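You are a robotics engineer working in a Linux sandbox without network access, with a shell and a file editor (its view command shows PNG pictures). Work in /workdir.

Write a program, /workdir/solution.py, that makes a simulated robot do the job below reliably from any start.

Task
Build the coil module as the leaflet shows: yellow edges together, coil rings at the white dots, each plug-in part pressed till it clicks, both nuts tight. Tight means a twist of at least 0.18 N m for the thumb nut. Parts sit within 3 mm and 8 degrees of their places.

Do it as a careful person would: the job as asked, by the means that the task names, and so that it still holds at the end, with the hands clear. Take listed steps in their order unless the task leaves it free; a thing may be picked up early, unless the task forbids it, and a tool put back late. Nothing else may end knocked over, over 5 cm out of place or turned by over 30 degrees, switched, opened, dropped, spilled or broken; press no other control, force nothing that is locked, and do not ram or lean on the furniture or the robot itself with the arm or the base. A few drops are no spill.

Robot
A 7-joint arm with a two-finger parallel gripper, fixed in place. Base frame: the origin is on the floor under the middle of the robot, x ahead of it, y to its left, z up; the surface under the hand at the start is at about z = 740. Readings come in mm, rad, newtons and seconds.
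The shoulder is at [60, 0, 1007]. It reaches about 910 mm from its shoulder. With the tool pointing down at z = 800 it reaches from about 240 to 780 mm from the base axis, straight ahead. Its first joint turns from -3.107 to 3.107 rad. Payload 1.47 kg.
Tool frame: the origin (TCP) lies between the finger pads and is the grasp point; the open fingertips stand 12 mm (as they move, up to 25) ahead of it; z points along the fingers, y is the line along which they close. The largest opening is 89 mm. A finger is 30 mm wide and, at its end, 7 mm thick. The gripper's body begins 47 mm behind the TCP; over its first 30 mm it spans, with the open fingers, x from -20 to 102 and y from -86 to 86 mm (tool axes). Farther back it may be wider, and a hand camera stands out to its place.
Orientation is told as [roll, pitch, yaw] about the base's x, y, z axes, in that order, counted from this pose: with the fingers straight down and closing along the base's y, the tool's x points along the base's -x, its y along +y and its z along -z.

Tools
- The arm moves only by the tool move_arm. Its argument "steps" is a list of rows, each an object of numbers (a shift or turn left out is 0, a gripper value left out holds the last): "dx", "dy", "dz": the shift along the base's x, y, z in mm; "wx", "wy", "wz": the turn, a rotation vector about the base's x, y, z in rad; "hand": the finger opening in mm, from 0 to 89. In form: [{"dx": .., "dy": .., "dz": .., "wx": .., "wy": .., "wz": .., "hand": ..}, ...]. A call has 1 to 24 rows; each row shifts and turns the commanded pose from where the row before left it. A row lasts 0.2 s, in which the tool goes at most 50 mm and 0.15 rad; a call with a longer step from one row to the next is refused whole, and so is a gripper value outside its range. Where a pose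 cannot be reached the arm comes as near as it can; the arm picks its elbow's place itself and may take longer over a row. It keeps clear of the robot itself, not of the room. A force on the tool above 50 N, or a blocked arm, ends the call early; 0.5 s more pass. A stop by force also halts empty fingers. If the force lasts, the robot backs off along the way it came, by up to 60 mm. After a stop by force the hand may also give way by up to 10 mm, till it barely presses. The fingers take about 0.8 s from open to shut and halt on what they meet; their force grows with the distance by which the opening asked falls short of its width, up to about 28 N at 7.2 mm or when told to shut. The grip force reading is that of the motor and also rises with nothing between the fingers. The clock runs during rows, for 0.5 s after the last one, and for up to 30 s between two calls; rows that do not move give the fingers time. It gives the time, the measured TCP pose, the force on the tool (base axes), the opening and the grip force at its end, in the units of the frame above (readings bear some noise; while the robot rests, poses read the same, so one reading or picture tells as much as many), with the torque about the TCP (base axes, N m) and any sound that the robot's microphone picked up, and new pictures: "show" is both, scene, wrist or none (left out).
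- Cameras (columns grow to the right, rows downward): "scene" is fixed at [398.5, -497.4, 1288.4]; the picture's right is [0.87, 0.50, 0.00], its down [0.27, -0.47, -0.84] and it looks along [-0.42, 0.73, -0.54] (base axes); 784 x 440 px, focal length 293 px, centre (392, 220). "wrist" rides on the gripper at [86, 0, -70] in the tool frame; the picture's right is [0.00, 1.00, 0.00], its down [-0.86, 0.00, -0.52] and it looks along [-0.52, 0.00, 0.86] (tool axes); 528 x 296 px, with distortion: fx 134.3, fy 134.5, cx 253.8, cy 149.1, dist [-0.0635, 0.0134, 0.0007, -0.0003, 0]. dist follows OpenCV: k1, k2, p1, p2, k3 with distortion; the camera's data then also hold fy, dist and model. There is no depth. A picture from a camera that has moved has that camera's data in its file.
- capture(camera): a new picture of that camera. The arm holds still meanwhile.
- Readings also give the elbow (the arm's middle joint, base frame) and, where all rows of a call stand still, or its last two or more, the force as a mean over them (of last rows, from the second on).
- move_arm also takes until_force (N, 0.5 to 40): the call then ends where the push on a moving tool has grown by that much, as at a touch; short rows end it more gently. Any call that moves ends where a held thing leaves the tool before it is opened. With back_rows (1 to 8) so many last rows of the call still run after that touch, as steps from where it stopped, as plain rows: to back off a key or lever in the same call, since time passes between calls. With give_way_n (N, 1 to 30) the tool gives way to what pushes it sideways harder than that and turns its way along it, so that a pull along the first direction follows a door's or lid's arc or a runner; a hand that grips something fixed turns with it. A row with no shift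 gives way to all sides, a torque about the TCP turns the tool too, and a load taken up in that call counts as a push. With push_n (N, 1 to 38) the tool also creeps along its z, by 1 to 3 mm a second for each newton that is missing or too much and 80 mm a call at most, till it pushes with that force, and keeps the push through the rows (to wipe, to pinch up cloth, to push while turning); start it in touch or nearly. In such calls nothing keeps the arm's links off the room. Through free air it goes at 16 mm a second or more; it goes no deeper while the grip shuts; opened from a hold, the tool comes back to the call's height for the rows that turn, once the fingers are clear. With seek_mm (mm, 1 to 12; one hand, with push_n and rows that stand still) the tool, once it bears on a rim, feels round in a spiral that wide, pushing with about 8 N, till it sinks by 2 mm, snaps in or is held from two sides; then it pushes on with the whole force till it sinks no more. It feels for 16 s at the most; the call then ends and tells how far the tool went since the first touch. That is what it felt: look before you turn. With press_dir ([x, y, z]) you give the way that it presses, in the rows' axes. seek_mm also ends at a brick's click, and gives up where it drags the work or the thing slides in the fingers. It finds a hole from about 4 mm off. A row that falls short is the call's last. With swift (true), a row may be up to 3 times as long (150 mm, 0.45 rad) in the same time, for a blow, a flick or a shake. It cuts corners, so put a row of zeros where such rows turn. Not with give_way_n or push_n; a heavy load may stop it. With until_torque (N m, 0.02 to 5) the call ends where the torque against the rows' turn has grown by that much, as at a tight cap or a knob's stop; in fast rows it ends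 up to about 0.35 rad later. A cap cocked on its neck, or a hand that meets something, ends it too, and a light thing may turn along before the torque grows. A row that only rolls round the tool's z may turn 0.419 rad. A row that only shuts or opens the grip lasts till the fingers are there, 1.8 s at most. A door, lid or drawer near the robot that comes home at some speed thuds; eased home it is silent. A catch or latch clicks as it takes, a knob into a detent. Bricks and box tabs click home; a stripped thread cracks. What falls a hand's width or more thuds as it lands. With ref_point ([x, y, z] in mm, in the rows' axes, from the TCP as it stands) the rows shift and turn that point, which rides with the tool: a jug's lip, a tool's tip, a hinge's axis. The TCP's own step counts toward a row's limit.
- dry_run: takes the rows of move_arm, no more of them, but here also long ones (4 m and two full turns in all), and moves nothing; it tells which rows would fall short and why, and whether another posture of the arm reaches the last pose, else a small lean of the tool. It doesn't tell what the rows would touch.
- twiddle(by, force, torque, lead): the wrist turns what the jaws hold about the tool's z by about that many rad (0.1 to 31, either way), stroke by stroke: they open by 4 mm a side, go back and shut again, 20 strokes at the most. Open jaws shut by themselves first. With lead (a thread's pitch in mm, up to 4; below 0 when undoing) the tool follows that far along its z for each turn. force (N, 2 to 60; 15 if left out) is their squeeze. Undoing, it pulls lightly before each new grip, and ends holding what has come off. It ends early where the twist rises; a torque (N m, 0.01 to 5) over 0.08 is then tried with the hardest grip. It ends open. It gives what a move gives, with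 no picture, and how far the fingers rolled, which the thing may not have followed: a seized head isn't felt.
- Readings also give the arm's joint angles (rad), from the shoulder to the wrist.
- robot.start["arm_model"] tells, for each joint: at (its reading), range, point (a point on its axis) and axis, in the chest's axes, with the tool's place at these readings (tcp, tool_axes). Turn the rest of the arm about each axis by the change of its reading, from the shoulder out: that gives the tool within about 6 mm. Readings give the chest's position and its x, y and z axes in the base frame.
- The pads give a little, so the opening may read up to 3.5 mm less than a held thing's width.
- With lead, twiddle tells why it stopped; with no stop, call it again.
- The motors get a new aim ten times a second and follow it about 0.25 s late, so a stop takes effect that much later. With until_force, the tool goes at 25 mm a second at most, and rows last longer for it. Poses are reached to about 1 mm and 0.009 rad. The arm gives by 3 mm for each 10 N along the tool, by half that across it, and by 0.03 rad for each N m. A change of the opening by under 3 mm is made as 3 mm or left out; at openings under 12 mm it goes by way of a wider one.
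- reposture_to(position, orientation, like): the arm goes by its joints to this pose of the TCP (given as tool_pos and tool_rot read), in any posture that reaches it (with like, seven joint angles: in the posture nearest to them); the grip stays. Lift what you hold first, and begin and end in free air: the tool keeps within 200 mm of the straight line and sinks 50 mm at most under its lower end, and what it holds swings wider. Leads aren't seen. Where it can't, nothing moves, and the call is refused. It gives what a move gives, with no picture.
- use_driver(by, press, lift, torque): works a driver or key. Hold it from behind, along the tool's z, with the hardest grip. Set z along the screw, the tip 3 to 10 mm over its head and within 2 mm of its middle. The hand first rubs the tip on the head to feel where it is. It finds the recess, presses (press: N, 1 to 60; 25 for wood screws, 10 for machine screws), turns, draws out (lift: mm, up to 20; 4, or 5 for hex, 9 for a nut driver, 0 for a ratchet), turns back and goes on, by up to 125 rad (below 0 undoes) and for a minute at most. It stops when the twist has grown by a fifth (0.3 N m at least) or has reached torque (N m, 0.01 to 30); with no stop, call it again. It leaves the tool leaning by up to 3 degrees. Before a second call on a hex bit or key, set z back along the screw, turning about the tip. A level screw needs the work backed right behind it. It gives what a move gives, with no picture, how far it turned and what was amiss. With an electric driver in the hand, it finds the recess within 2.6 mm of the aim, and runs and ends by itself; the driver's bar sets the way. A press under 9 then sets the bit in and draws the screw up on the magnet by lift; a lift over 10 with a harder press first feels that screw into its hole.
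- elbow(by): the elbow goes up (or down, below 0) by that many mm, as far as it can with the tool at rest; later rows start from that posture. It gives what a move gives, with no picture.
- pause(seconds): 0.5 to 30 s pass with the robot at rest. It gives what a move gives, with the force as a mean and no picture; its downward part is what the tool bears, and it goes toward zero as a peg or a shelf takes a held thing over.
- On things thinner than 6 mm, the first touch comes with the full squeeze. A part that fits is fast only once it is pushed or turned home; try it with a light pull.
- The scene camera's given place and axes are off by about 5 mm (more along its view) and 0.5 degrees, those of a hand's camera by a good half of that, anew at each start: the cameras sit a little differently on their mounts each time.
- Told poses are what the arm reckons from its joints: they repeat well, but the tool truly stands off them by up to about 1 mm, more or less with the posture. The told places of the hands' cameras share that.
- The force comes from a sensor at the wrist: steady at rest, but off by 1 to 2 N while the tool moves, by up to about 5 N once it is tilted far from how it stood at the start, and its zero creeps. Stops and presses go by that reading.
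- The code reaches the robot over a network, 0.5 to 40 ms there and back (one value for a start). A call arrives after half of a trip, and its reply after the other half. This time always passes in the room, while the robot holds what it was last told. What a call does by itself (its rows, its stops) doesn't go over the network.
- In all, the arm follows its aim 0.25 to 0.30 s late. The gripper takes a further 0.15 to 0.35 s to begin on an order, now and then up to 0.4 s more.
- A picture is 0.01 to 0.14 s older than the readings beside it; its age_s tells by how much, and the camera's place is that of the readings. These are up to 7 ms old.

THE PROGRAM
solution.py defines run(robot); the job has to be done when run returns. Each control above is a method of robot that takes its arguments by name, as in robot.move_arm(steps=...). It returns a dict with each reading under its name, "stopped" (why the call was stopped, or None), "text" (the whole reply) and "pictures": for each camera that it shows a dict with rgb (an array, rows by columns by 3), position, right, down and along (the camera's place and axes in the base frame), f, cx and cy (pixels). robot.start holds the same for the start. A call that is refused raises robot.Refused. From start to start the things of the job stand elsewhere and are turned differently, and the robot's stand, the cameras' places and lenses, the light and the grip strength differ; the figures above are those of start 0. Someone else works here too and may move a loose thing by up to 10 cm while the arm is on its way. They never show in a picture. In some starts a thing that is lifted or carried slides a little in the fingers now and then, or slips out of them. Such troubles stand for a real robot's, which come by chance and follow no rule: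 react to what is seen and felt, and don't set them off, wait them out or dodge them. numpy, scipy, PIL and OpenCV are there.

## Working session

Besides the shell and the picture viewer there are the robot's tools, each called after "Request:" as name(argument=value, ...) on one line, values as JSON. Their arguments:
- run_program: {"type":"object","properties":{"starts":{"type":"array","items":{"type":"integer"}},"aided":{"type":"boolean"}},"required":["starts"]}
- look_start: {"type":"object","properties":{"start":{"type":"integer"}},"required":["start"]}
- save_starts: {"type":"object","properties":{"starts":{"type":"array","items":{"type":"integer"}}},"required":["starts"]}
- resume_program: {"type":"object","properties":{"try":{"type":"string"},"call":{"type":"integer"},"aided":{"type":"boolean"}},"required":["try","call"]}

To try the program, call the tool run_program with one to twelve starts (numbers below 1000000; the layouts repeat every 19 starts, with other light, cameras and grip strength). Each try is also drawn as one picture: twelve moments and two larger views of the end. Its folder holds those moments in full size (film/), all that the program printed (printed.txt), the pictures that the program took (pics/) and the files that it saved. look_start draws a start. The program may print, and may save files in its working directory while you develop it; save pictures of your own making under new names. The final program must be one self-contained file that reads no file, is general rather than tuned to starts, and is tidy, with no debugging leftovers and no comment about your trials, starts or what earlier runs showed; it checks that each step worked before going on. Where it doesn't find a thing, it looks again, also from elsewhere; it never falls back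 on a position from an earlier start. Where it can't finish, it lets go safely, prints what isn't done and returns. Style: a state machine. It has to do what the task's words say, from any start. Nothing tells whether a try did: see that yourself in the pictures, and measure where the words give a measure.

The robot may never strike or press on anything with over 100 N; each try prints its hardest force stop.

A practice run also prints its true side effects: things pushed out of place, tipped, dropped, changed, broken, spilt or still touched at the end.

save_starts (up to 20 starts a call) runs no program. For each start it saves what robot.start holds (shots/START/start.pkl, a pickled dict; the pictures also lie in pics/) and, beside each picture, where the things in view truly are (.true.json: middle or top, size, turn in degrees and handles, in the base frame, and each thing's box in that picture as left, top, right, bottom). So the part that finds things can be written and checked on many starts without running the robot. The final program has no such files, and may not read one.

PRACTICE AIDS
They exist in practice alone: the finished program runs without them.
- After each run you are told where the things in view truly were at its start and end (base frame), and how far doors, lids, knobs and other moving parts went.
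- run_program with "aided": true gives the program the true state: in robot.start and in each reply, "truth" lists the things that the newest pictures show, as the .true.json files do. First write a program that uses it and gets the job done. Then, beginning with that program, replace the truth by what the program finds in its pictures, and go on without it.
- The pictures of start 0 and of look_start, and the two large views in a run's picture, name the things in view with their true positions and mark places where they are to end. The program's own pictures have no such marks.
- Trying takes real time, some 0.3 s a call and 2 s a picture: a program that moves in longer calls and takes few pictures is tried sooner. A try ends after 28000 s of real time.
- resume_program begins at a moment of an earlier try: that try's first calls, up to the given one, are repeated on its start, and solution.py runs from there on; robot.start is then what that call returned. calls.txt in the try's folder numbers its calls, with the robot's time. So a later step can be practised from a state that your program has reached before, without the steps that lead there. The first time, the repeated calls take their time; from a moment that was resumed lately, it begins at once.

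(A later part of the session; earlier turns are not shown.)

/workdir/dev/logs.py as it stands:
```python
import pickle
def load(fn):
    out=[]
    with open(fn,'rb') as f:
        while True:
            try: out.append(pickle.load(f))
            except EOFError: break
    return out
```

```bash
cd /workdir; cat dev/trace.py dev/build.py dev/ed.py dev/base.py; cat dev/tr.sh; ls; df -h . | tail -1
```

```text
import base64 as _b64, zlib as _zlib, sys as _sys
_LOG = open('trace.txt', 'w')
_print = print
def note(*a): _print(*a, file=_LOG, flush=True)
def print(*a): note('!!', *a); _print(*a)
np.set_printoptions(precision=1, suppress=True, linewidth=200)
def _plain(t): return (t.kind, t.frame, float(t.score))
def _state(job):
    w = dict(job.world.__dict__); w.pop('cells')
    w['big'] = {k: _plain(t) for k, t in w['big'].items()}; w['loose'] = [_plain(t) for t in w['loose']]
    return dict(world=w, mount=job.arm.camera.mount, table=job.arm.camera.table, kin=job.arm.kinematics.__dict__,
                part=job.part and _plain(job.part))
def _restore(robot, S):
    job = Job.__new__(Job); arm = job.arm = Arm.__new__(Arm)
    arm.robot, arm.reading, arm.heard, arm.load = robot, robot.start, '', np.zeros((0, 3))
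    arm.kinematics = Kinematics.__new__(Kinematics); arm.kinematics.__dict__.update(S['kin'])
    arm.camera = Camera(); arm.camera.mount, arm.camera.table = S['mount'], S['table']
    w = job.world = World.__new__(World); w.__dict__.update(S['world'])
    size = np.array(Relief.SIZE) // 4
    w.cells = (lattice(*map(np.arange, size), [0]) * 4 * Relief.CELL + Relief.CORNER).reshape(*size, 3)
    w.big = {k: Thing(*t) for k, t in w.big.items()}; w.loose = [Thing(*t) for t in w.loose]
    job.__dict__.update(offsets=itertools.cycle((0, 60, -50)), steps=leaflet_steps(), part=None, move=None, hold=None, attempts=0, module_doubted=False, chassis_slid=False, tours=0, setbacks=0); SHAPES['module'] = module_shape(w.fitted)
    return job
def _desc(m):
    a = m.thing.frame @ m.hold; b = m.target @ m.hold
    return '%s %s w%.0f o%d/%d lean %.0f>%.0f c%.1f hold %s' % ('FIT' if m.final else 'stop', m.thing.kind, m.pinch.width, m.opening, m.release, np.degrees(lean_of(a)), np.degrees(lean_of(b)), m.cost, m.hold[:3, 3])
def _instrument(job, rec, base=0):
    import functools as ft
    t0 = _time.time()
    for name in [n for n in STATES if hasattr(job, n)]:
        def make(f, name):
            @ft.wraps(f)
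            def g():
                job._n = 0 if name == 'count_in' else getattr(job, '_n', 0) + (name == 'inspect')
                if job.setbacks > LIMIT or job._n > 9: raise _Halt
                if name == 'choose':
                    open('state_%04d.pkl' % (rec.n + base), 'wb').write(_zlib.compress(_pickle.dumps(_state(job))))
                    if STOP(job): return None
                note('[%d t=%.0f r=%.0f] %s' % (rec.n + base, job.arm.reading['time'], _time.time() - t0, name))
                r = f()
                if name == 'look_under': note('   ', 'rest', job.world.big.get('board rest') and round(job.world.big['board rest'].score, 2))
                if name == 'plan' and job.move: note('   ', _desc(job.move))
                if name == 'inspect': note('    %s %.2f at %s tilt %.0f' % (job.part.kind, job.part.score, job.part.centre, np.degrees(np.arccos(np.clip(job.part.frame[2, 2], -1, 1)))), _near_truth(job, job.part))
                if name == 'survey': note('   ', ' '.join('%s %.0f' % (t.kind[:4], 100 * t.score) for t in job.world.things()))
                return r
            return g
        setattr(job, name, make(getattr(job, name), name))
    call = job.arm.call
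    def traced(control, **k):
        try: r = call(control, **k)
        except Trouble as e: note('      %d REFUSED %s' % (rec.n + base, e)); raise
        R = job.arm.reading
        k = {} if control == 'reposture_to' else k
        if 'out of reach' in R['text']: note('      %d SHORT %s' % (rec.n + base, R['text'].split('as far as the arm can: ')[1].split('\n')[0][:110]))
        special = control == 'twiddle' or 'push_n' in k or 'until_force' in k or not r or R.get('heard') or (control == 'move_arm' and k['steps'] and set(k['steps'][0]) == {'hand'})
        if special:
            left = ' left %.1f off %s' % (job.height_left(), (job.arm.tool @ inverse(job.hold) - job.move.target)[:2, 3]) if job.hold is not None and job.height_left() < 130 and np.linalg.norm((job.arm.tool @ inverse(job.hold) - job.move.target)[:2, 3]) < 20 else ''
            text = ' | '.join(l for l in R['text'].split('\n') if not l.startswith(('time', 'tool_', 'contact_f', 'mean f', 'finger_', 'joint', 'elbow', 'chest', 'heard', 'truth', 'stopped', 'moment' if control != 'twiddle' else '#')))[:330] if control == 'twiddle' or 'push_n' in k else ''
            note('      %d %s F%s gap %.1f%s' % (rec.n + base, {a: b for a, b in k.items() if a not in ('steps', 'press_dir')} or (k['steps'][0].get('hand', '') if k else control), np.array(R['contact_force']), R['finger_gap'], left), R.get('heard') or '', (R['stopped'] or '').replace('stopped in row ', '#').replace('the force on the tool changed by as much as', 'touch')[:140], text)
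        return r
    job.arm.call = traced
    G = globals()
    def spy(name, say):
        f = G[name]
        def g(*a, **k):
            r = f(*a, **k); note('     ', name, say(r, *a)); return r
        G[name] = g
    def slip(r, move, hold, tool, *a):
        d = difference(inverse(r) @ pose(move.thing.shape.middle), inverse(hold) @ pose(move.thing.shape.middle)); return '%s %s' % (d[:3], np.degrees(d[3:])) + _held_truth(job, Thing(move.thing.kind, tool @ inverse(r)), tool)
    spy('in_hand', slip); spy('seating', lambda r, *a: '%.1f %.2f' % r[:2])
    lm = job.world.locate_module
    def located(views, **k):
        a = job.world.chassis.frame; r = lm(views, **k); d = difference(job.world.chassis.frame, a); note('      module by %d %.2f %s %.2f' % (len(views), r, d[:3], np.degrees(d[5]))); return r
    job.world.__class__.locate_module = lambda s, v, **k: located(v, **k)
def _near_truth(job, thing):
    T = job.arm.robot.truth
    d = [np.array(t['centre']) - thing.centre for t in T or [] if 'centre' in t]
    return 'truth off %s' % min(d, key=np.linalg.norm) if d else ''
def _held_truth(job, thing, tool):
    T = [t for t in job.arm.robot.truth or [] if 'centre' in t]
    t = min(T, key=lambda t: np.linalg.norm(t['centre'] - thing.centre), default=None)
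    if t is None or np.linalg.norm(t['centre'] - thing.centre) > 25: return ''
    return ' truth off(tool) %s tilt %s/%.0f' % ((t['centre'] - thing.centre) @ tool[:3, :3], t.get('tilt'), np.degrees(np.arccos(min(1, thing.frame[2, 2]))))
STATES = 'survey slide_chassis look_under find_module count_in search choose inspect plan pick carry set_down plug tamp thread screw try_again verify recover give_up finish draw_chassis nudge put_back'.split()
def STOP(job): return False
def SETUP(job): pass
RESUME = None
SKIP = {}
LIMIT = 7
class _Halt(Exception): pass
def run(robot):
    rec = Recorder(robot)
    RESUME = globals()['RESUME'] or SKIP.get(round(robot.start['tool_pos'][0]))
    if RESUME:
        job = _restore(rec, _pickle.loads(_zlib.decompress(_b64.b64decode(RESUME[1])))); _instrument(job, rec, RESUME[0]); SETUP(job); first = job.choose
    else:
        job = Job(rec); _instrument(job, rec); SETUP(job); first = job.survey
    try: job.run(first)
    except _Halt: note('HALT')
    except Exception: note(_tb.format_exc()); raise
    import resource
    note('END', resource.getrusage(0).ru_maxrss // 1000, 'MB', '%.0f s cpu' % _time.process_time(), len(job.world.fitted)); return
    note('END', [k for k, _ in job.world.fitted])
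import sys,glob,os,base64
"""build.py [final] [resume=<try>:<call>] [code...]"""
os.chdir('/workdir')
s='\n\n'.join(open(f).read() for f in sorted(glob.glob('src/*.py')))
if 'final' not in sys.argv:
    s+='\n'+open('dev/record.py').read()+open('dev/trace.py').read()
    for a in sys.argv[1:]:
        if a.startswith('resume='):
            t,c=a[7:].split(':');s+='RESUME = (%d, %r)\n'%(int(c),base64.b64encode(open('runs/%s/state_%04d.pkl'%(t,int(c)),'rb').read()).decode())
        elif a.startswith('skip='):
            for t in a[5:].split(','):
                import pickle
                st=pickle.load(open('runs/%s/log.pkl'%t,'rb'))[2];f=sorted(glob.glob('runs/%s/state_*.pkl'%t))[0]
                s+='SKIP[%d] = (0, %r)\n'%(round(st['tool_pos'][0]),base64.b64encode(open(f,'rb').read()).decode())
        elif a.endswith('.py'): s+='\n'+open('dev/'+a).read()
        else: s+='\n'+a+'\n'
open('solution.py','w').write(s)
compile(s,'solution.py','exec')
import os
def _f(f): return '/workdir/'+f if '.' in f else '/workdir/src/'+f+'.py'
def sub(f,a,b):
    f=_f(f)
    s=open(f).read(); assert s.count(a)==1,(f,s.count(a),a); open(f,'w').write(s.replace(a,b))
def between(f,a,b,new):
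    f=_f(f)
    s=open(f).read(); assert s.count(a)==1,(f,s.count(a),a); i=s.index(a); j=s.index(b,i+1) if b else len(s); open(f,'w').write(s[:i]+new+s[j:])
import sys,os,json,glob,pickle,time
os.chdir('/workdir');sys.path[:0]=['/workdir','/workdir/dev']
def source(upto='z'):
    return '\n\n'.join(open(f).read() for f in sorted(glob.glob('src/*.py')) if os.path.basename(f)[0]<=upto)
_src=source(os.environ.get('UPTO','z'));open('/tmp/SRC%d.py'%os.getpid(),'w').write(_src);os.replace('/tmp/SRC%d.py'%os.getpid(),'/tmp/SRC.py')
exec(compile(_src,'/tmp/SRC.py','exec'),globals())
from mosaic import survey as old_survey,pictures
def survey(n):
    fn=[f for f in glob.glob('runs/0*_start%d/log.pkl'%n) if f.split('/')[1][:3] in('015','016','021','022')]
    if fn and fn[0].split('/')[1][:3]>'020':
        st,P=pictures(fn[0]);return st,P[:20 if P[19]['call']<48 else 19]
    return pictures(fn[0]) if fn else old_survey(n)
from mont import mont
from logs import load
TRUTH=json.load(open('dev/truth.json'))
def truth(n,name): return [t for t in TRUTH[str(n%19)] if t['name']==name]
np.set_printoptions(precision=2,suppress=True,linewidth=170)
COL={'coil':(255,0,255),'board':(255,0,0),'chassis':(255,0,0)}
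def crop(view,c,half,n=300,things=(),col=(255,255,0)):
    c=np.array(c,float);d=unit(c-view.eye);ex=unit(view.frame[:3,0]-d*(d@view.frame[:3,0]));ey=np.cross(d,ex)
    g=(np.arange(n)+.5)/n*2*half-half
    im=sample(view.image,view.project(c+g[None,:,None]*ex+g[:,None,None]*ey),cv2.INTER_CUBIC)
    im=np.ascontiguousarray(np.clip(im,0,255).astype(np.uint8))
    for t in things:
        P=apply(t.frame,t.shape.outline(apply(inverse(t.frame),view.eye),half/n*(8 if n<500 else 12))[0])-view.eye
        P=P*(np.linalg.norm(c-view.eye)/(P@d))[:,None]
        for u,v in zip((P@ex+half)/2/half*n,(P@ey+half)/2/half*n):
            if 0<=u<n and 0<=v<n: im[int(v),int(u)]=COL.get(t.kind,col)
    return im
def overlay(view,things,k=2):
    im=np.clip(cv2.resize(view.image*(.5+.5/255*view.clear[...,None]),None,fx=k,fy=k,interpolation=cv2.INTER_CUBIC),0,255).astype(np.uint8)
    for t in things:
        P=apply(t.frame,t.shape.outline(apply(inverse(t.frame),view.eye),2.5)[0])
        for u,v in (view.project(P)+.5)*k:
            if 0<=u<im.shape[1] and 0<=v<im.shape[0]: im[int(v),int(u)]=COL.get(t.kind,(255,255,0))
    return im
def top(view,frame,z,w,h,res,grid=10,at=(0,0)):
    xs=np.arange(-w/2,w/2,res)+res/2+at[0];ys=-(np.arange(-h/2,h/2,res)+res/2)+at[1]
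    P=np.stack(np.broadcast_arrays(xs[None],ys[:,None],z),-1)
    im=np.ascontiguousarray(np.clip(sample(view.image,view.project(apply(frame,P)),cv2.INTER_CUBIC),0,255).astype(np.uint8))
    if grid:
        for x in range(-500,500,grid):
            for y in range(-500,500,grid):
                u,v=int((x-at[0]+w/2)/res),int((h/2-y+at[1])/res)
                if 0<=u<im.shape[1] and 0<=v<im.shape[0]: cv2.circle(im,(u,v),2 if x%50==0 and y%50==0 else 0,(255,0,0),-1)
    return im
def tool_of(r): return pose(r['tool_pos'],Rotation.from_euler('xyz',r['tool_rot']).as_matrix()@np.diag([-1.,1,-1]))
def xview(p,cam):
    v=View(p,cam,245);v.tool=tool_of(p['reading']);v.gap=p['reading']['finger_gap']
    v.cover([apply(v.tool,c) for c in box_corners(*hand_boxes(v.gap))[:12] if c[:,2].min()>-90])
    return v
def show(f): return '%s yaw %.2f z-axis %s'%(f[:3,3],np.degrees(heading(f[:3,0])),np.round(f[:2,2]*57.3,1))
def cam11():
    c=Camera();c.mount=pickle.load(open('dev/mount11b.pkl','rb'));return c
def stock(n):
    B,hw,m,T=pickle.load(open('dev/stock%d.pkl'%n,'rb'));st,pics=survey(n);cam=Camera();cam.mount=m
    return st,B,hw,[Thing(*t) for t in T],[xview(p,cam) for p in pics]
import zlib
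def state(run,call=None):
    fs=sorted(glob.glob('runs/%s/state_*.pkl'%run));f=[x for x in fs if call is None or int(x[-8:-4])<=call][-1]
    S=pickle.loads(zlib.decompress(open(f,'rb').read()))
    kin=Kinematics.__new__(Kinematics);kin.__dict__.update(S['kin']);cam=Camera();cam.mount,cam.table=S['mount'],S['table']
    w=World.__new__(World);w.__dict__.update(S['world']);size=np.array(Relief.SIZE)//4
    w.cells=(lattice(*map(np.arange,size),[0])*4*Relief.CELL+Relief.CORNER).reshape(*size,3)
    w.big={k:Thing(*t) for k,t in w.big.items()};w.loose=[Thing(*t) for t in w.loose]
    return kin,cam,w
def views_of(run,cam,a,b,base=0):
    out=[]
    for p in pictures('runs/%s/log.pkl'%run)[1]:
        if a<=p['call']+base<=b: v=xview(p,cam);v.call=p['call']+base;v.truth=p['truth'];out.append(v)
    return out
#!/bin/bash
# tr.sh run [from to]
sed -e 's/ was asked; the commanded pose now lies on the row.s line, as far along as the tool got//; s/; the commanded pose is now the measured one//; s/it sank and bears again, or is held from two sides/sank/; s/the tool went since the first touch:/went/; s/until_force/uf/; s/ truth off/ TO/' runs/$1/trace.txt | grep -v "^\[.*\(choose\|plan\|pick\|carry\|verify\|count_in\)$" | cut -c1-${W:-190} | sed -n "${2:-1},${3:-9999}p"
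dev
mont.py
old
pics
runs
shots
solution.py
src
start0
v
/dev/vda        252G  5.5G   76G   7% /
```

```bash
cd /workdir; grep -n "^\[5[6-9]\|^\[6[0-3]" runs/024_start29/trace.txt | head -3; awk '/^\[561 /,/^\[66[0-9] /' runs/024_start29/trace.txt | sed -e 's/ was asked; the commanded pose now lies on the row.s line, as far along as the tool got//; s/; the commanded pose is now the measured one//' | cut -c1-260 | head -70; cat src/c_shapes.py | head -60; sed -n 1,130p src/f_models.py
```

```text
3:[61 t=76 r=299] find_module
256:[561 t=1095 r=1405] count_in
257:[561 t=1095 r=1406] choose
[561 t=1095 r=1405] count_in
[561 t=1095 r=1406] choose
[561 t=1095 r=1406] inspect
    capacitor 0.66 at [454.3  69.1 748.3] tilt 90 
[570 t=1116 r=1422] plan
    stop capacitor w18 o30/30 lean 15>75 c1.7 hold [  0.  -20.8  25.4]
[570 t=1116 r=1426] pick
      576 {'until_force': 6} F[ 1.4  0.5 -0.3] gap 30.0   
      577 0.0 F[1.3 0.4 0. ] gap 18.0   
[578 t=1138 r=1439] carry
      in_hand [-3.6  0.   0.8] [ 0. -0. -0.]
[584 t=1146 r=1449] set_down
      585 {'until_force': 3} F[0.2 1.1 0.5] gap 18.0 left 3.4 off [0.2 0.3]  #7: touch 
      586 30.0 F[-1.   0.6  0.4] gap 30.0 left 3.7 off [-0.1  0.1]   
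[587 t=1151 r=1452] plan
    FIT capacitor w18 o30/26 lean 0>0 c1.6 hold [ 0.  0. 52.]
[587 t=1151 r=1468] pick
      593 {'until_force': 6} F[ 0.7  0.4 -0.1] gap 30.0   
      594 0.0 F[0.7 0.5 0. ] gap 18.0   
[595 t=1176 r=1487] carry
      in_hand [ 0.3  0.  -0.6] [-0.   0.8 -0. ]
      module by 1 0.43 [-0.   0.2 -0. ] 0.03
      module by 1 0.43 [0.4 0.1 0. ] 0.08
[603 t=1188 r=1507] plug
      604 {'until_force': 3} F[0.9 1.2 0.7] gap 18.0 left 9.2 off [-0.3  0.7]  #6: touch 
      605 {'push_n': 24, 'seek_mm': 4} F[-0.3  3.3  3.5] gap 17.6 left 3.8 off [-0.1  4.6]   the tool went since the first touch: [0.0, 3.6, -4.6]
      606 {'push_n': 32} F[-5.6 -4.2 24.7] gap 17.6 left 0.5 off [-0.7  5.4]   
[606 t=1208 r=1553] try_again
[607 t=1209 r=1556] carry
      in_hand [-0.3 -0.  -2.2] [ 0.  -0.6 -0. ]
      module by 1 0.07 [0. 0. 0.] 0.00
!! carry: the module is not where it was
[610 t=1212 r=1563] recover
[610 t=1212 r=1563] carry
      in_hand [ 1.3 -0.  -1.3] [-0.   4.3 -0. ]
[614 t=1220 r=1576] set_down
      615 {'until_force': 3} F[1.  0.6 0.1] gap 17.6 left 1.2 off [-0.2  0.3]  #9: touch 
      616 30.0 F[ 1.3  0.5 -0.2] gap 29.6 left 1.1 off [-0.2  0.3]   
[617 t=1225 r=1581] choose
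[617 t=1225 r=1581] find_module
      module by 3 0.15 [-0.1 -0.   0. ] -0.06
[624 t=1241 r=1613] choose
[624 t=1241 r=1613] inspect
      625  F[ 1.3  0.5 -0.2] gap 87.6 pop  
    capacitor 0.66 at [619.   73.8 759.3] tilt 0 
[638 t=1281 r=1665] plan
    FIT capacitor w18 o30/26 lean 0>0 c1.6 hold [ 0.  0. 52.]
[638 t=1281 r=1675] pick
      644 {'until_force': 6} F[1.3 0.3 0.1] gap 29.6   
      645 0.0 F[1.3 0.1 0.1] gap 18.0   
[646 t=1308 r=1695] carry
      647  F[ 1.2  0.3 -0.6] gap 18.0 left 91.3 off [-0.1 -0.7] pop  
      in_hand [ 0.3  0.  -0.7] [ 0.   1.1 -0. ]
      module by 1 0.21 [ 0. -0.  0.] 0.03
      650  F[ 0.3 -3.2  4. ] gap 18.0 left 55.4 off [1.6 4.9]  #4: the force on the tool passed its limit at 50 N (the readings are from after the stop) 
!! carry: the capacitor met something on its way down
[650 t=1317 r=1711] recover
[650 t=1317 r=1711] carry
      in_hand [ 0.7 -0.   1.5] [ 0.   1.6 -0. ]
[653 t=1324 r=1721] set_down
      654 {'until_force': 3} F[0.6 1.  0.6] gap 17.6 left -5.8 off [ 0.4 -0.1]  #13: touch 
      655 30.0 F[ 0.8  0.6 -0.3] gap 29.6 left -5.9 off [-0.2  0.1]   
[656 t=1329 r=1725] plan
    FIT capacitor w18 o30/26 lean 0>0 c1.6 hold [ 0.  0. 52.]
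[656 t=1329 r=1735] pick
!! pick: the capacitor is not as it was seen
[660 t=1345 r=1745] recover
# ---------------------------------------------------------------- shapes made of convex pieces

PAINTS = ("table", "grey", "dark", "black", "white", "blue", "green", "yellow", "orange", "red")


def box(size, bottom=0.0, at=(0, 0)):
    corners = np.array(list(itertools.product((-0.5, 0.5), (-0.5, 0.5), (0, 1))))
    return corners * size + (at[0], at[1], bottom)


def drum(diameter, height, bottom=0.0, at=(0, 0), sides=16):
    angles = np.arange(sides) * 2 * math.pi / sides
    rim = np.c_[np.cos(angles), np.sin(angles), 0 * angles] * 0.5 / math.cos(math.pi / sides / 1.7) * diameter
    return np.r_[rim, rim + Z * height] + (at[0], at[1], bottom)


def oval_ring(thickness, width, height, bottom, x):
    """Hull of an oval wire ring that stands in the y-z plane."""
    points = []
    for swell in np.radians([-90, -55, -20, 20, 55, 90]):
        radius = (width - thickness + thickness * math.cos(swell)) / 2
        for angle in np.radians(np.arange(0, 181, 30)):
            reach = (height - width) / 2 + radius * math.sin(angle)
            points += [(x + thickness / 2 * math.sin(swell), radius * math.cos(angle),
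                        bottom + height / 2 + side * reach) for side in (-1, 1)]
    return np.array(points)


def spread_picks(weights, count):
    """Indices of `count` items, evenly spread and as frequent as their weights."""
    total = np.cumsum(weights)
    return np.searchsorted(total, (np.arange(count) + 0.5) / count * total[-1])


class Shape:
    """Convex pieces, each a set of corners with the name of its paint."""

    def __init__(self, *pieces, probes=None):
        self.parts, self.pieces = pieces, [corners for corners, _ in pieces]
        self.paints = np.array([PAINTS.index(paint) if paint else -1 for _, paint in pieces])
        self.corners = np.concatenate(self.pieces)
        planes, edges, sides, owners, first = [], [], [], [], 0
        self.hulls = [ConvexHull(corners) for corners in self.pieces]
        for index, hull in enumerate(self.hulls):
            planes.append(np.unique(hull.equations.round(5), axis=0))
            for face, triangle in enumerate(hull.simplices):
                for opposite, other in enumerate(hull.neighbors[face]):
                    normals = hull.equations[[face, other], :3]
                    if face < other and normals[0] @ normals[1] < 0.9995:
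                        edges.append(np.delete(triangle, opposite) + first)
                        sides.append(normals)
                        owners.append(index)
            first += len(hull.points)
        self.edges, self.sides, self.owners = np.array(edges), np.array(sides), np.array(owners)
        self.creased = (self.sides[:, 0] * self.sides[:, 1]).sum(1) < 0.5
        self.planes = np.concatenate(planes)
        self.first_planes = np.cumsum([0] + [len(group) for group in planes[:-1]])
        self.extremes = self.corners[ConvexHull(self.corners).vertices]
        self.middle = (self.corners.min(0) + self.corners.max(0)) / 2
        self.radius = np.linalg.norm(self.corners - self.middle, axis=1).max()
# ---------------------------------------------------------------- the things of the job (mm)

FILM = 0.3                       # thickness of a printed mark or of the outline of an opening
STUD_X, STUD_TOP = 124.0, 113.0
BOARD_THICKNESS = 2.0
SOCKET_HEIGHT = 8.0
BOARD_LEVEL = 19.0               # the board's underside on the chassis
COIL_PLACES = [(x, y) for x in (-80, 80) for y in (-51, -17, 17, 51)]
SOCKETS = {"coil": COIL_PLACES, "capacitor": [(-33, 1.2), (33, 1.2)], "relay": [(-26, 52), (26, 52)],
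           "terminal": [(26, -49)], "fuse": [(-26, -49)]}
PLATE_TOP = 10.0                 # of the rack, the tray and the holder
FUSE_SLOT = (70, 24, PLATE_TOP)  # on the tray
RACK_POCKETS = [(x, y) for x in (-93, -31, 31, 93) for y in (-24, 24)]
# where parts are kept: the plate, and the frames on it
HOMES = {"coil": ("rack", [flat_pose(x, y, PLATE_TOP, yaw) for x, y in RACK_POCKETS for yaw in (0, math.pi)]),
         "sleeve": ("holder", [flat_pose(x, 0, PLATE_TOP) for x in (-90, 90)]),
         "nut": ("holder", [flat_pose(x, 0, PLATE_TOP) for x in (-28, 28)])}
RING_X = 19.0
ROUND = ("capacitor", "sleeve", "nut")


def pocket(outer, inner, height, bottom, at, paint):
    """A rim with its opening; round if the sizes are numbers."""
    if np.ndim(outer) == 0:
        return [(drum(outer, height, bottom, at), paint), (drum(inner, FILM, bottom + height, at), None)]
    return [(box((*outer, height), bottom, at), paint), (box((*inner, FILM), bottom + height, at), None)]


def board_shape():
    top = BOARD_THICKNESS
    pieces = [(box((270, 150, top)), "green"), (box((270, 6.7, FILM), top, (0, -71.65)), "yellow"),
              (box((19.5, 38, 32), top), "black")]
    rims = {"coil": ((52.3, 13.8), (46.3, 8.2), "white"), "capacitor": (18.4, 12.8, "black"),
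            "relay": ((29.2, 13.4), (23.4, 8.0), "black"), "terminal": ((32.5, 15.6), (27.3, 10.4), "green"),
            "fuse": ((33.0, 12.6), (27.4, 6.0), "red")}
    for kind, (outer, inner, paint) in rims.items():
        for at in SOCKETS[kind]:
            pieces += pocket(outer, inner, SOCKET_HEIGHT, top, at, paint)
    pieces += [(drum(8.4, FILM, top, (x + 19.5, y - 12.1), 12), "white") for x, y in COIL_PLACES]
    pieces += [(drum(17, FILM, top, (x, 0)), "yellow") for x in (-STUD_X, STUD_X)]
    return Shape(*pieces)


def chassis_shape():
    pieces = [(box((288, 165, 10), 0, (0, 3.5)), "grey"), (box((289.6, 7.4, 16.2), 0, (0, -83.3)), "yellow")]
    pieces += [(box((225, 4.8, 8), 10, (0, y)), "grey") for y in (-66, 0, 66)]
    for x in (-STUD_X, STUD_X):
        pieces += [(drum(5.8, STUD_TOP - 10, 10, (x, 0), 8), None), (drum(15.6, 9, 10, (x, 0), 12), "grey")]
    return Shape(*pieces)


def tray_shape():
    pieces = [(box((197.5, 88, 10)), "grey")]
    for y in (-24, 24):
        pieces += pocket(19.5, 14, 7.2, 10, (-70, y), "grey") + pocket((30, 15.8), (24.5, 10.5), 7.2, 10, (0, y), "grey")
    pieces += pocket((31.5, 9.6), (26, 3.6), 7.2, 10, FUSE_SLOT[:2], "grey")
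    return Shape(*pieces, *pocket((34, 16.8), (28.5, 11.4), 7.2, 10, (70, -24), "grey"))


def rack_shape():
    pockets = [pocket((54.3, 16.7), (48.7, 11.5), 7.2, 10, at, "grey") for at in RACK_POCKETS]
    return Shape((box((257, 88, 10)), "grey"), *itertools.chain(*pockets))


def rest_shape(width, depth):
    return Shape((box((width, depth, 10)), "grey"),
                 *[(box((10, depth, 9), 10, (side * (width / 2 - 15), 0)), "grey") for side in (-1, 1)])


def module_shape(fitted):
    """The chassis with what is fitted to it so far; of the clear cover only the handle."""
    pieces = []
    for kind, frame in [("chassis", np.eye(4)), *fitted]:
        pieces += [(apply(frame, corners), paint) for corners, paint in SHAPES[kind].parts[kind == "cover":]]
    return Shape(*pieces, probes=150)


def leaflet_shape(width, height):
    return Shape((np.r_[box((width, 2, 0))[::2], box((width, 2, 0), height, (0, 0.5 * height))[::2]], "grey"))


SHAPES = {
    "board rest": rest_shape(176, 140), "cover rest": rest_shape(178, 120),
    "leaflet": leaflet_shape(460, 275), "leaflet foot": leaflet_shape(420, 110), "back row": leaflet_shape(800, 275),
    "chassis": chassis_shape(), "board": board_shape(), "tray": tray_shape(), "rack": rack_shape(),
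    "holder": Shape((box((217, 47, 10)), "grey"), *[(drum(5, 10, 10, (x, 0), 8), None) for x in (-28, 28)]),
    "cover": Shape((box((274, 130, 3)), None), (box((60, 16, 23), 3), "dark")),
    "coil": Shape((box((45.8, 7.8, 11.4)), "dark"),
                  *[(drum(1.4, 29.4, 11.4, (x, 0), 6), None) for x in (-RING_X, 0, RING_X)],
                  (oval_ring(6.7, 18, 29, 38, RING_X), "black")),
    "capacitor": Shape((drum(17.8, 30, 9), "blue"), (drum(11.6, 9), "dark"), (drum(14.5, FILM, 39), "grey")),
    "relay": Shape((box((29, 13, 26), 8), "orange"), (box((22.4, 7.2, 8)), "dark")),
    "terminal": Shape((box((31, 14, 17), 9), "green"), (box((26.4, 8.2, 9)), "green"),
                      *[(box((4, FILM, 5), 13.3, (x, y)), "dark") for x in (-10.6, -3.5, 3.5, 10.6) for y in (-7.03, 7.03)]),
    "fuse": Shape((box((29, 6.9, 17.4), 8), "red"), (box((29, 9, 3.6), 25.4), "red"),
                  *[(box((8.1, 1, 8), 0, (x, 0)), None) for x in (-8, 8)]),
    "sleeve": Shape((drum(14.7, 76), "white"), (drum(7.3, FILM, 76), "dark")),
    "nut": Shape((drum(25.6, 11.3, 3.7), "yellow"), (drum(13, 3.7), "yellow"), (drum(6.1, FILM, 15), None)),
}


class Thing:
    """Something on the bench: its kind, its pose, and how well the pictures bear that out."""

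    def __init__(self, kind, frame, score=0.0):
        self.kind, self.frame, self.score = kind, frame, score
        self.shape = SHAPES[kind]

    @property
    def centre(self):
        return apply(self.frame, self.shape.middle)

    def distance(self, points):
        return self.shape.distance(apply(inverse(self.frame), points))

    def hides(self, points, eye):
        back = inverse(self.frame)
        return self.shape.hides(apply(back, points), apply(back, eye))

    def clashes(self, other):
        """Whether the two would have to share room, or this would be out of sight under a plate."""
        if np.linalg.norm(self.centre - other.centre) > self.shape.radius + other.shape.radius:
            return False
        points = apply(self.frame, self.shape.skin[0][::3])
        if self.kind == other.kind:
            return (other.distance(points) < 0.5).mean() > 0.12
        if other.shape.radius < 60:
            return (other.distance(points) < -2.5).mean() > 0.06
        back = inverse(other.frame)
        return other.shape.hides(apply(back, points + 2 * Z), apply(back, self.centre + 900 * Z), pieces=1).mean() > 0.15
```

```bash
cd /workdir; grep -n -B3 -A4 "SHORT\|REFUSED" runs/024_start19/trace.txt | cut -c1-200 | head -70; grep -c "SHORT\|REFUSED" runs/024_*/trace.txt; grep -h "^!!" runs/024_start19/trace.txt runs/024_start25/trace.txt
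```

```text
98-      251 {'until_force': 6} F[0.1 0.  0. ] gap 19.2   
99-      252 0.0 F[0.2 0.2 0. ] gap 6.7   
100-[253 t=494 r=732] carry
101:      256 REFUSED reposture_to was refused: it found no way there; nothing moved
102:      257 REFUSED reposture_to was refused: it found no way there; nothing moved
103:      258 REFUSED reposture_to was refused: it found no way there; nothing moved
104-      in_hand [0.6 0.  0.5] [-0.   0.8 -0. ]
105-      module by 1 0.46 [0.3 0.  0. ] -0.17
106-      module by 1 0.47 [ 0.1  0.1 -0. ] -0.01
107-[265 t=506 r=752] plug
--
142-[337 t=657 r=938] plan
143-    stop coil w7 o19/19 lean 59>38 c4.2 hold [19.  18.2 56.5]
144-[337 t=657 r=941] pick
145:      342 REFUSED reposture_to was refused: it found no way there; nothing moved
146:      343 SHORT row 9 (row 9: the arm would meet the robot's body; short by 16.0 mm and 0.122 rad)
147:      344 SHORT row 1 (row 1: the arm would meet the robot's body; short by 26.0 mm and 0.0 rad)
148:      345 SHORT row 1 (row 1: the arm would meet the robot's body; short by 20.0 mm and 0.0 rad)
149:      346 SHORT row 1 (row 1: the arm would meet the robot's body; short by 20.0 mm and 0.0 rad)
150:      347 REFUSED reposture_to was refused: it found no way there; nothing moved
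151-!! pick: the arm does not get to a pose
152-[347 t=673 r=950] recover
153-      348 19.0 F[ 0.4 -0.1 -0.4] gap 18.7   
154:      349 SHORT row 1 (row 1: the arm would meet the robot's body; short by 10.0 mm and 0.0 rad)
155-[349 t=674 r=951] inspect
156:      351 SHORT row 1 (row 1: the arm would meet the robot's body; short by 27.0 mm and 0.0 rad)
157:      352 SHORT row 1 (row 1: the arm would meet the robot's body; short by 44.0 mm and 0.0 rad)
158:      353 SHORT row 1 (row 1: the arm would meet the robot's body; short by 41.0 mm and 0.0 rad)
159-    coil 0.53 at [119.4 403.8 751.1] tilt 96 
160-[364 t=699 r=972] plan
161-    stop coil w7 o19/19 lean 14>83 c4.6 hold [19.  20.3 53.2]
162-[364 t=699 r=974] pick
runs/024_start19/trace.txt:13
runs/024_start25/trace.txt:0
runs/024_start28/trace.txt:0
runs/024_start29/trace.txt:0
!! pick: the arm does not get to a pose
!! pick: the capacitor is not as it was seen
!! the capacitor is not where it was
!! carry: the way was blocked: stopped in row 20: the held thing left the tool; the commanded pose is now the measured one
!! the relay is not where it was
!! The coil module is built.
!! the fuse is not where it was
!! The coil module is built.
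```

```bash
cd /workdir; awk '/^\[919 /,0' runs/024_start28/trace.txt | sed -e 's/ was asked; the commanded pose now lies on the row.s line, as far along as the tool got//; s/; the commanded pose is now the measured one//' | cut -c1-200 | head -80
```

```text
[919 t=1783 r=2276] count_in
[919 t=1783 r=2276] choose
[919 t=1783 r=2276] inspect
    fuse 0.67 at [440.  152.4 743.8] tilt 87 
[928 t=1802 r=2296] plan
    stop fuse w29 o41/41 lean 27>60 c3.3 hold [  0.  -25.   30.6]
[928 t=1802 r=2297] pick
      936 {'until_force': 6} F[ 0.3 -1.6  0.1] gap 40.8   
      937 0.0 F[ 0.  -1.5  0.4] gap 28.9   
[938 t=1820 r=2314] carry
      in_hand [-2.3 -0.   1.4] [ 0.   0.5 -0. ]
[951 t=1834 r=2339] set_down
      952 {'until_force': 3} F[ 0.4 -1.8  0.6] gap 28.9 left 5.8 off [0.6 0.7]  #7: touch 
      957 {'until_force': 3} F[-0.1 -1.9  1.2] gap 28.9 left 5.6 off [1.6 1.4]  #4: touch 
      961 {'until_force': 3} F[ 0.2 -1.8  1.2] gap 28.9 left 5.6 off [-0.2 -1.3]  #5: touch 
      966 {'until_force': 3} F[ 0.1 -2.   0.5] gap 28.9 left 5.7 off [2.9 2.5]  #4: touch 
      971 {'until_force': 3} F[ 0.2 -1.8  0.9] gap 28.9 left 5.6 off [-1.3 -2. ]  #5: touch 
!! set_down: the fuse does not go into its slot on the tray
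[972 t=1854 r=2370] recover
[972 t=1854 r=2370] carry
      in_hand [-0.  -0.   0.7] [ 0. -2.  0.]
[981 t=1865 r=2389] set_down
      982 {'until_force': 3} F[ 0.1 -1.8  0.9] gap 28.9 left -0.7 off [0.3 0.3]  #10: touch 
      983 41.0 F[ 0.3 -1.9  0.3] gap 41.3 left -0.7 off [0.3 0.3]   
[984 t=1870 r=2395] inspect
    fuse 0.66 at [443.1 152.9 743.8] tilt 87 
[994 t=1892 r=2418] plan
    stop fuse w29 o41/37 lean 27>60 c6.2 hold [ 0.  25.  30.6]
[994 t=1892 r=2419] pick
      1000 {'until_force': 6} F[-0.1 -1.3  0.2] gap 41.6   
      1001 0.0 F[-0.1 -2.   0.2] gap 29.2   
[1002 t=1908 r=2432] carry
      in_hand [-1.5 -0.   0.5] [ 0.  -1.2  0. ]
[1015 t=1921 r=2453] set_down
      1016 {'until_force': 3} F[ 0.3 -2.1  1. ] gap 28.9 left 6.1 off [0.3 0.3]  #7: touch 
      1021 {'until_force': 3} F[ 0.3 -2.1  0.9] gap 28.9 left 6.0 off [-1.2 -0.5]  #4: touch 
      1024 {'until_force': 3} F[ 0.3 -2.2  0.8] gap 28.9 left 5.8 off [1.1 1.2]  #5: touch 
      1029 {'until_force': 3} F[ 0.4 -1.7  0.4] gap 28.9 left 6.0 off [-1.2 -2.1]  #4: touch 
      1034 {'until_force': 3} F[ 0.  -1.7  1. ] gap 28.9 left 6.3 off [3.  1.7]  #5: touch 
!! set_down: the fuse does not go into its slot on the tray
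[1035 t=1941 r=2481] recover
[1035 t=1941 r=2481] carry
      in_hand [-0.6  0.  -0. ] [ 0.  -2.5  0. ]
[1045 t=1953 r=2501] set_down
      1046 {'until_force': 3} F[ 0.  -1.6  0.7] gap 28.9 left 1.4 off [0.5 0.8]  #8: touch 
      1047 41.0 F[-0.1 -1.4  0.2] gap 41.3 left 1.5 off [0.6 0.7]   
[1048 t=1957 r=2507] inspect
    fuse 0.66 at [442.  152.7 743.8] tilt 87 
[1058 t=1979 r=2532] plan
    stop fuse w29 o41/37 lean 27>60 c8.1 hold [ 0.  25.  30.6]
[1058 t=1979 r=2533] pick
      1064 {'until_force': 6} F[-0.1 -1.4  0.2] gap 41.3   
      1065 0.0 F[-0.1 -1.4  0.3] gap 29.2   
[1066 t=1996 r=2551] carry
      in_hand [-2.2  0.   0.5] [-0.  -3.2  0. ]
[1079 t=2010 r=2576] set_down
      1080 {'until_force': 3} F[ 0.4 -1.5  0.9] gap 29.2 left 5.7 off [ 0.3 -0.1]  #7: touch 
      1083 {'until_force': 3} F[ 0.3 -1.6  0.9] gap 29.2 left 5.6 off [-1.1 -1.2]  #4: touch 
      1088 {'until_force': 3} F[ 0.2 -1.4  0.6] gap 29.2 left 5.7 off [1.9 1.2]  #4: touch 
      1093 {'until_force': 3} F[ 0.2 -1.5  1. ] gap 29.2 left 5.5 off [-2.1 -2.2]  #4: touch 
      1097 {'until_force': 3} F[ 0.1 -1.6  0.4] gap 29.2 left 5.6 off [2.5 2.5]  #5: touch 
!! set_down: the fuse does not go into its slot on the tray
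[1098 t=2028 r=2605] recover
[1098 t=2028 r=2605] carry
      in_hand [ 0.1 -0.   0.8] [ 0.  -0.9  0. ]
[1107 t=2040 r=2626] set_down
      1108 {'until_force': 3} F[ 0.  -1.3  0.4] gap 29.2 left -1.0 off [0.4 0.5]  #10: touch 
      1109 41.0 F[-0.2 -1.3 -0.1] gap 41.3 left -1.1 off [0.3 0.4]   
[1110 t=2045 r=2632] inspect
    fuse 0.67 at [444.3 153.4 743.8] tilt 87 
[1120 t=2066 r=2655] plan
    stop fuse w29 o41/41 lean 27>60 c9.0 hold [ 0.  25.  30.6]
[1120 t=2066 r=2655] pick
      1126 {'until_force': 6} F[-0.4 -1.3 -0.1] gap 41.3   
      1127 0.0 F[-0.2 -1.2  0. ] gap 29.2   
[1128 t=2082 r=2671] carry
      in_hand [-2.2  0.   1. ] [ 0.  -0.9 -0. ]
[1141 t=2096 r=2688] set_down
      1142 {'until_force': 3} F[ 0.1 -1.5  0.4] gap 29.2 left 5.9 off [-0.1  0.1]  #7: touch 
      1146 {'until_force': 3} F[ 0.5 -1.7  0.9] gap 29.2 left 5.9 off [-1.3 -0.8]  #5: touch 
```

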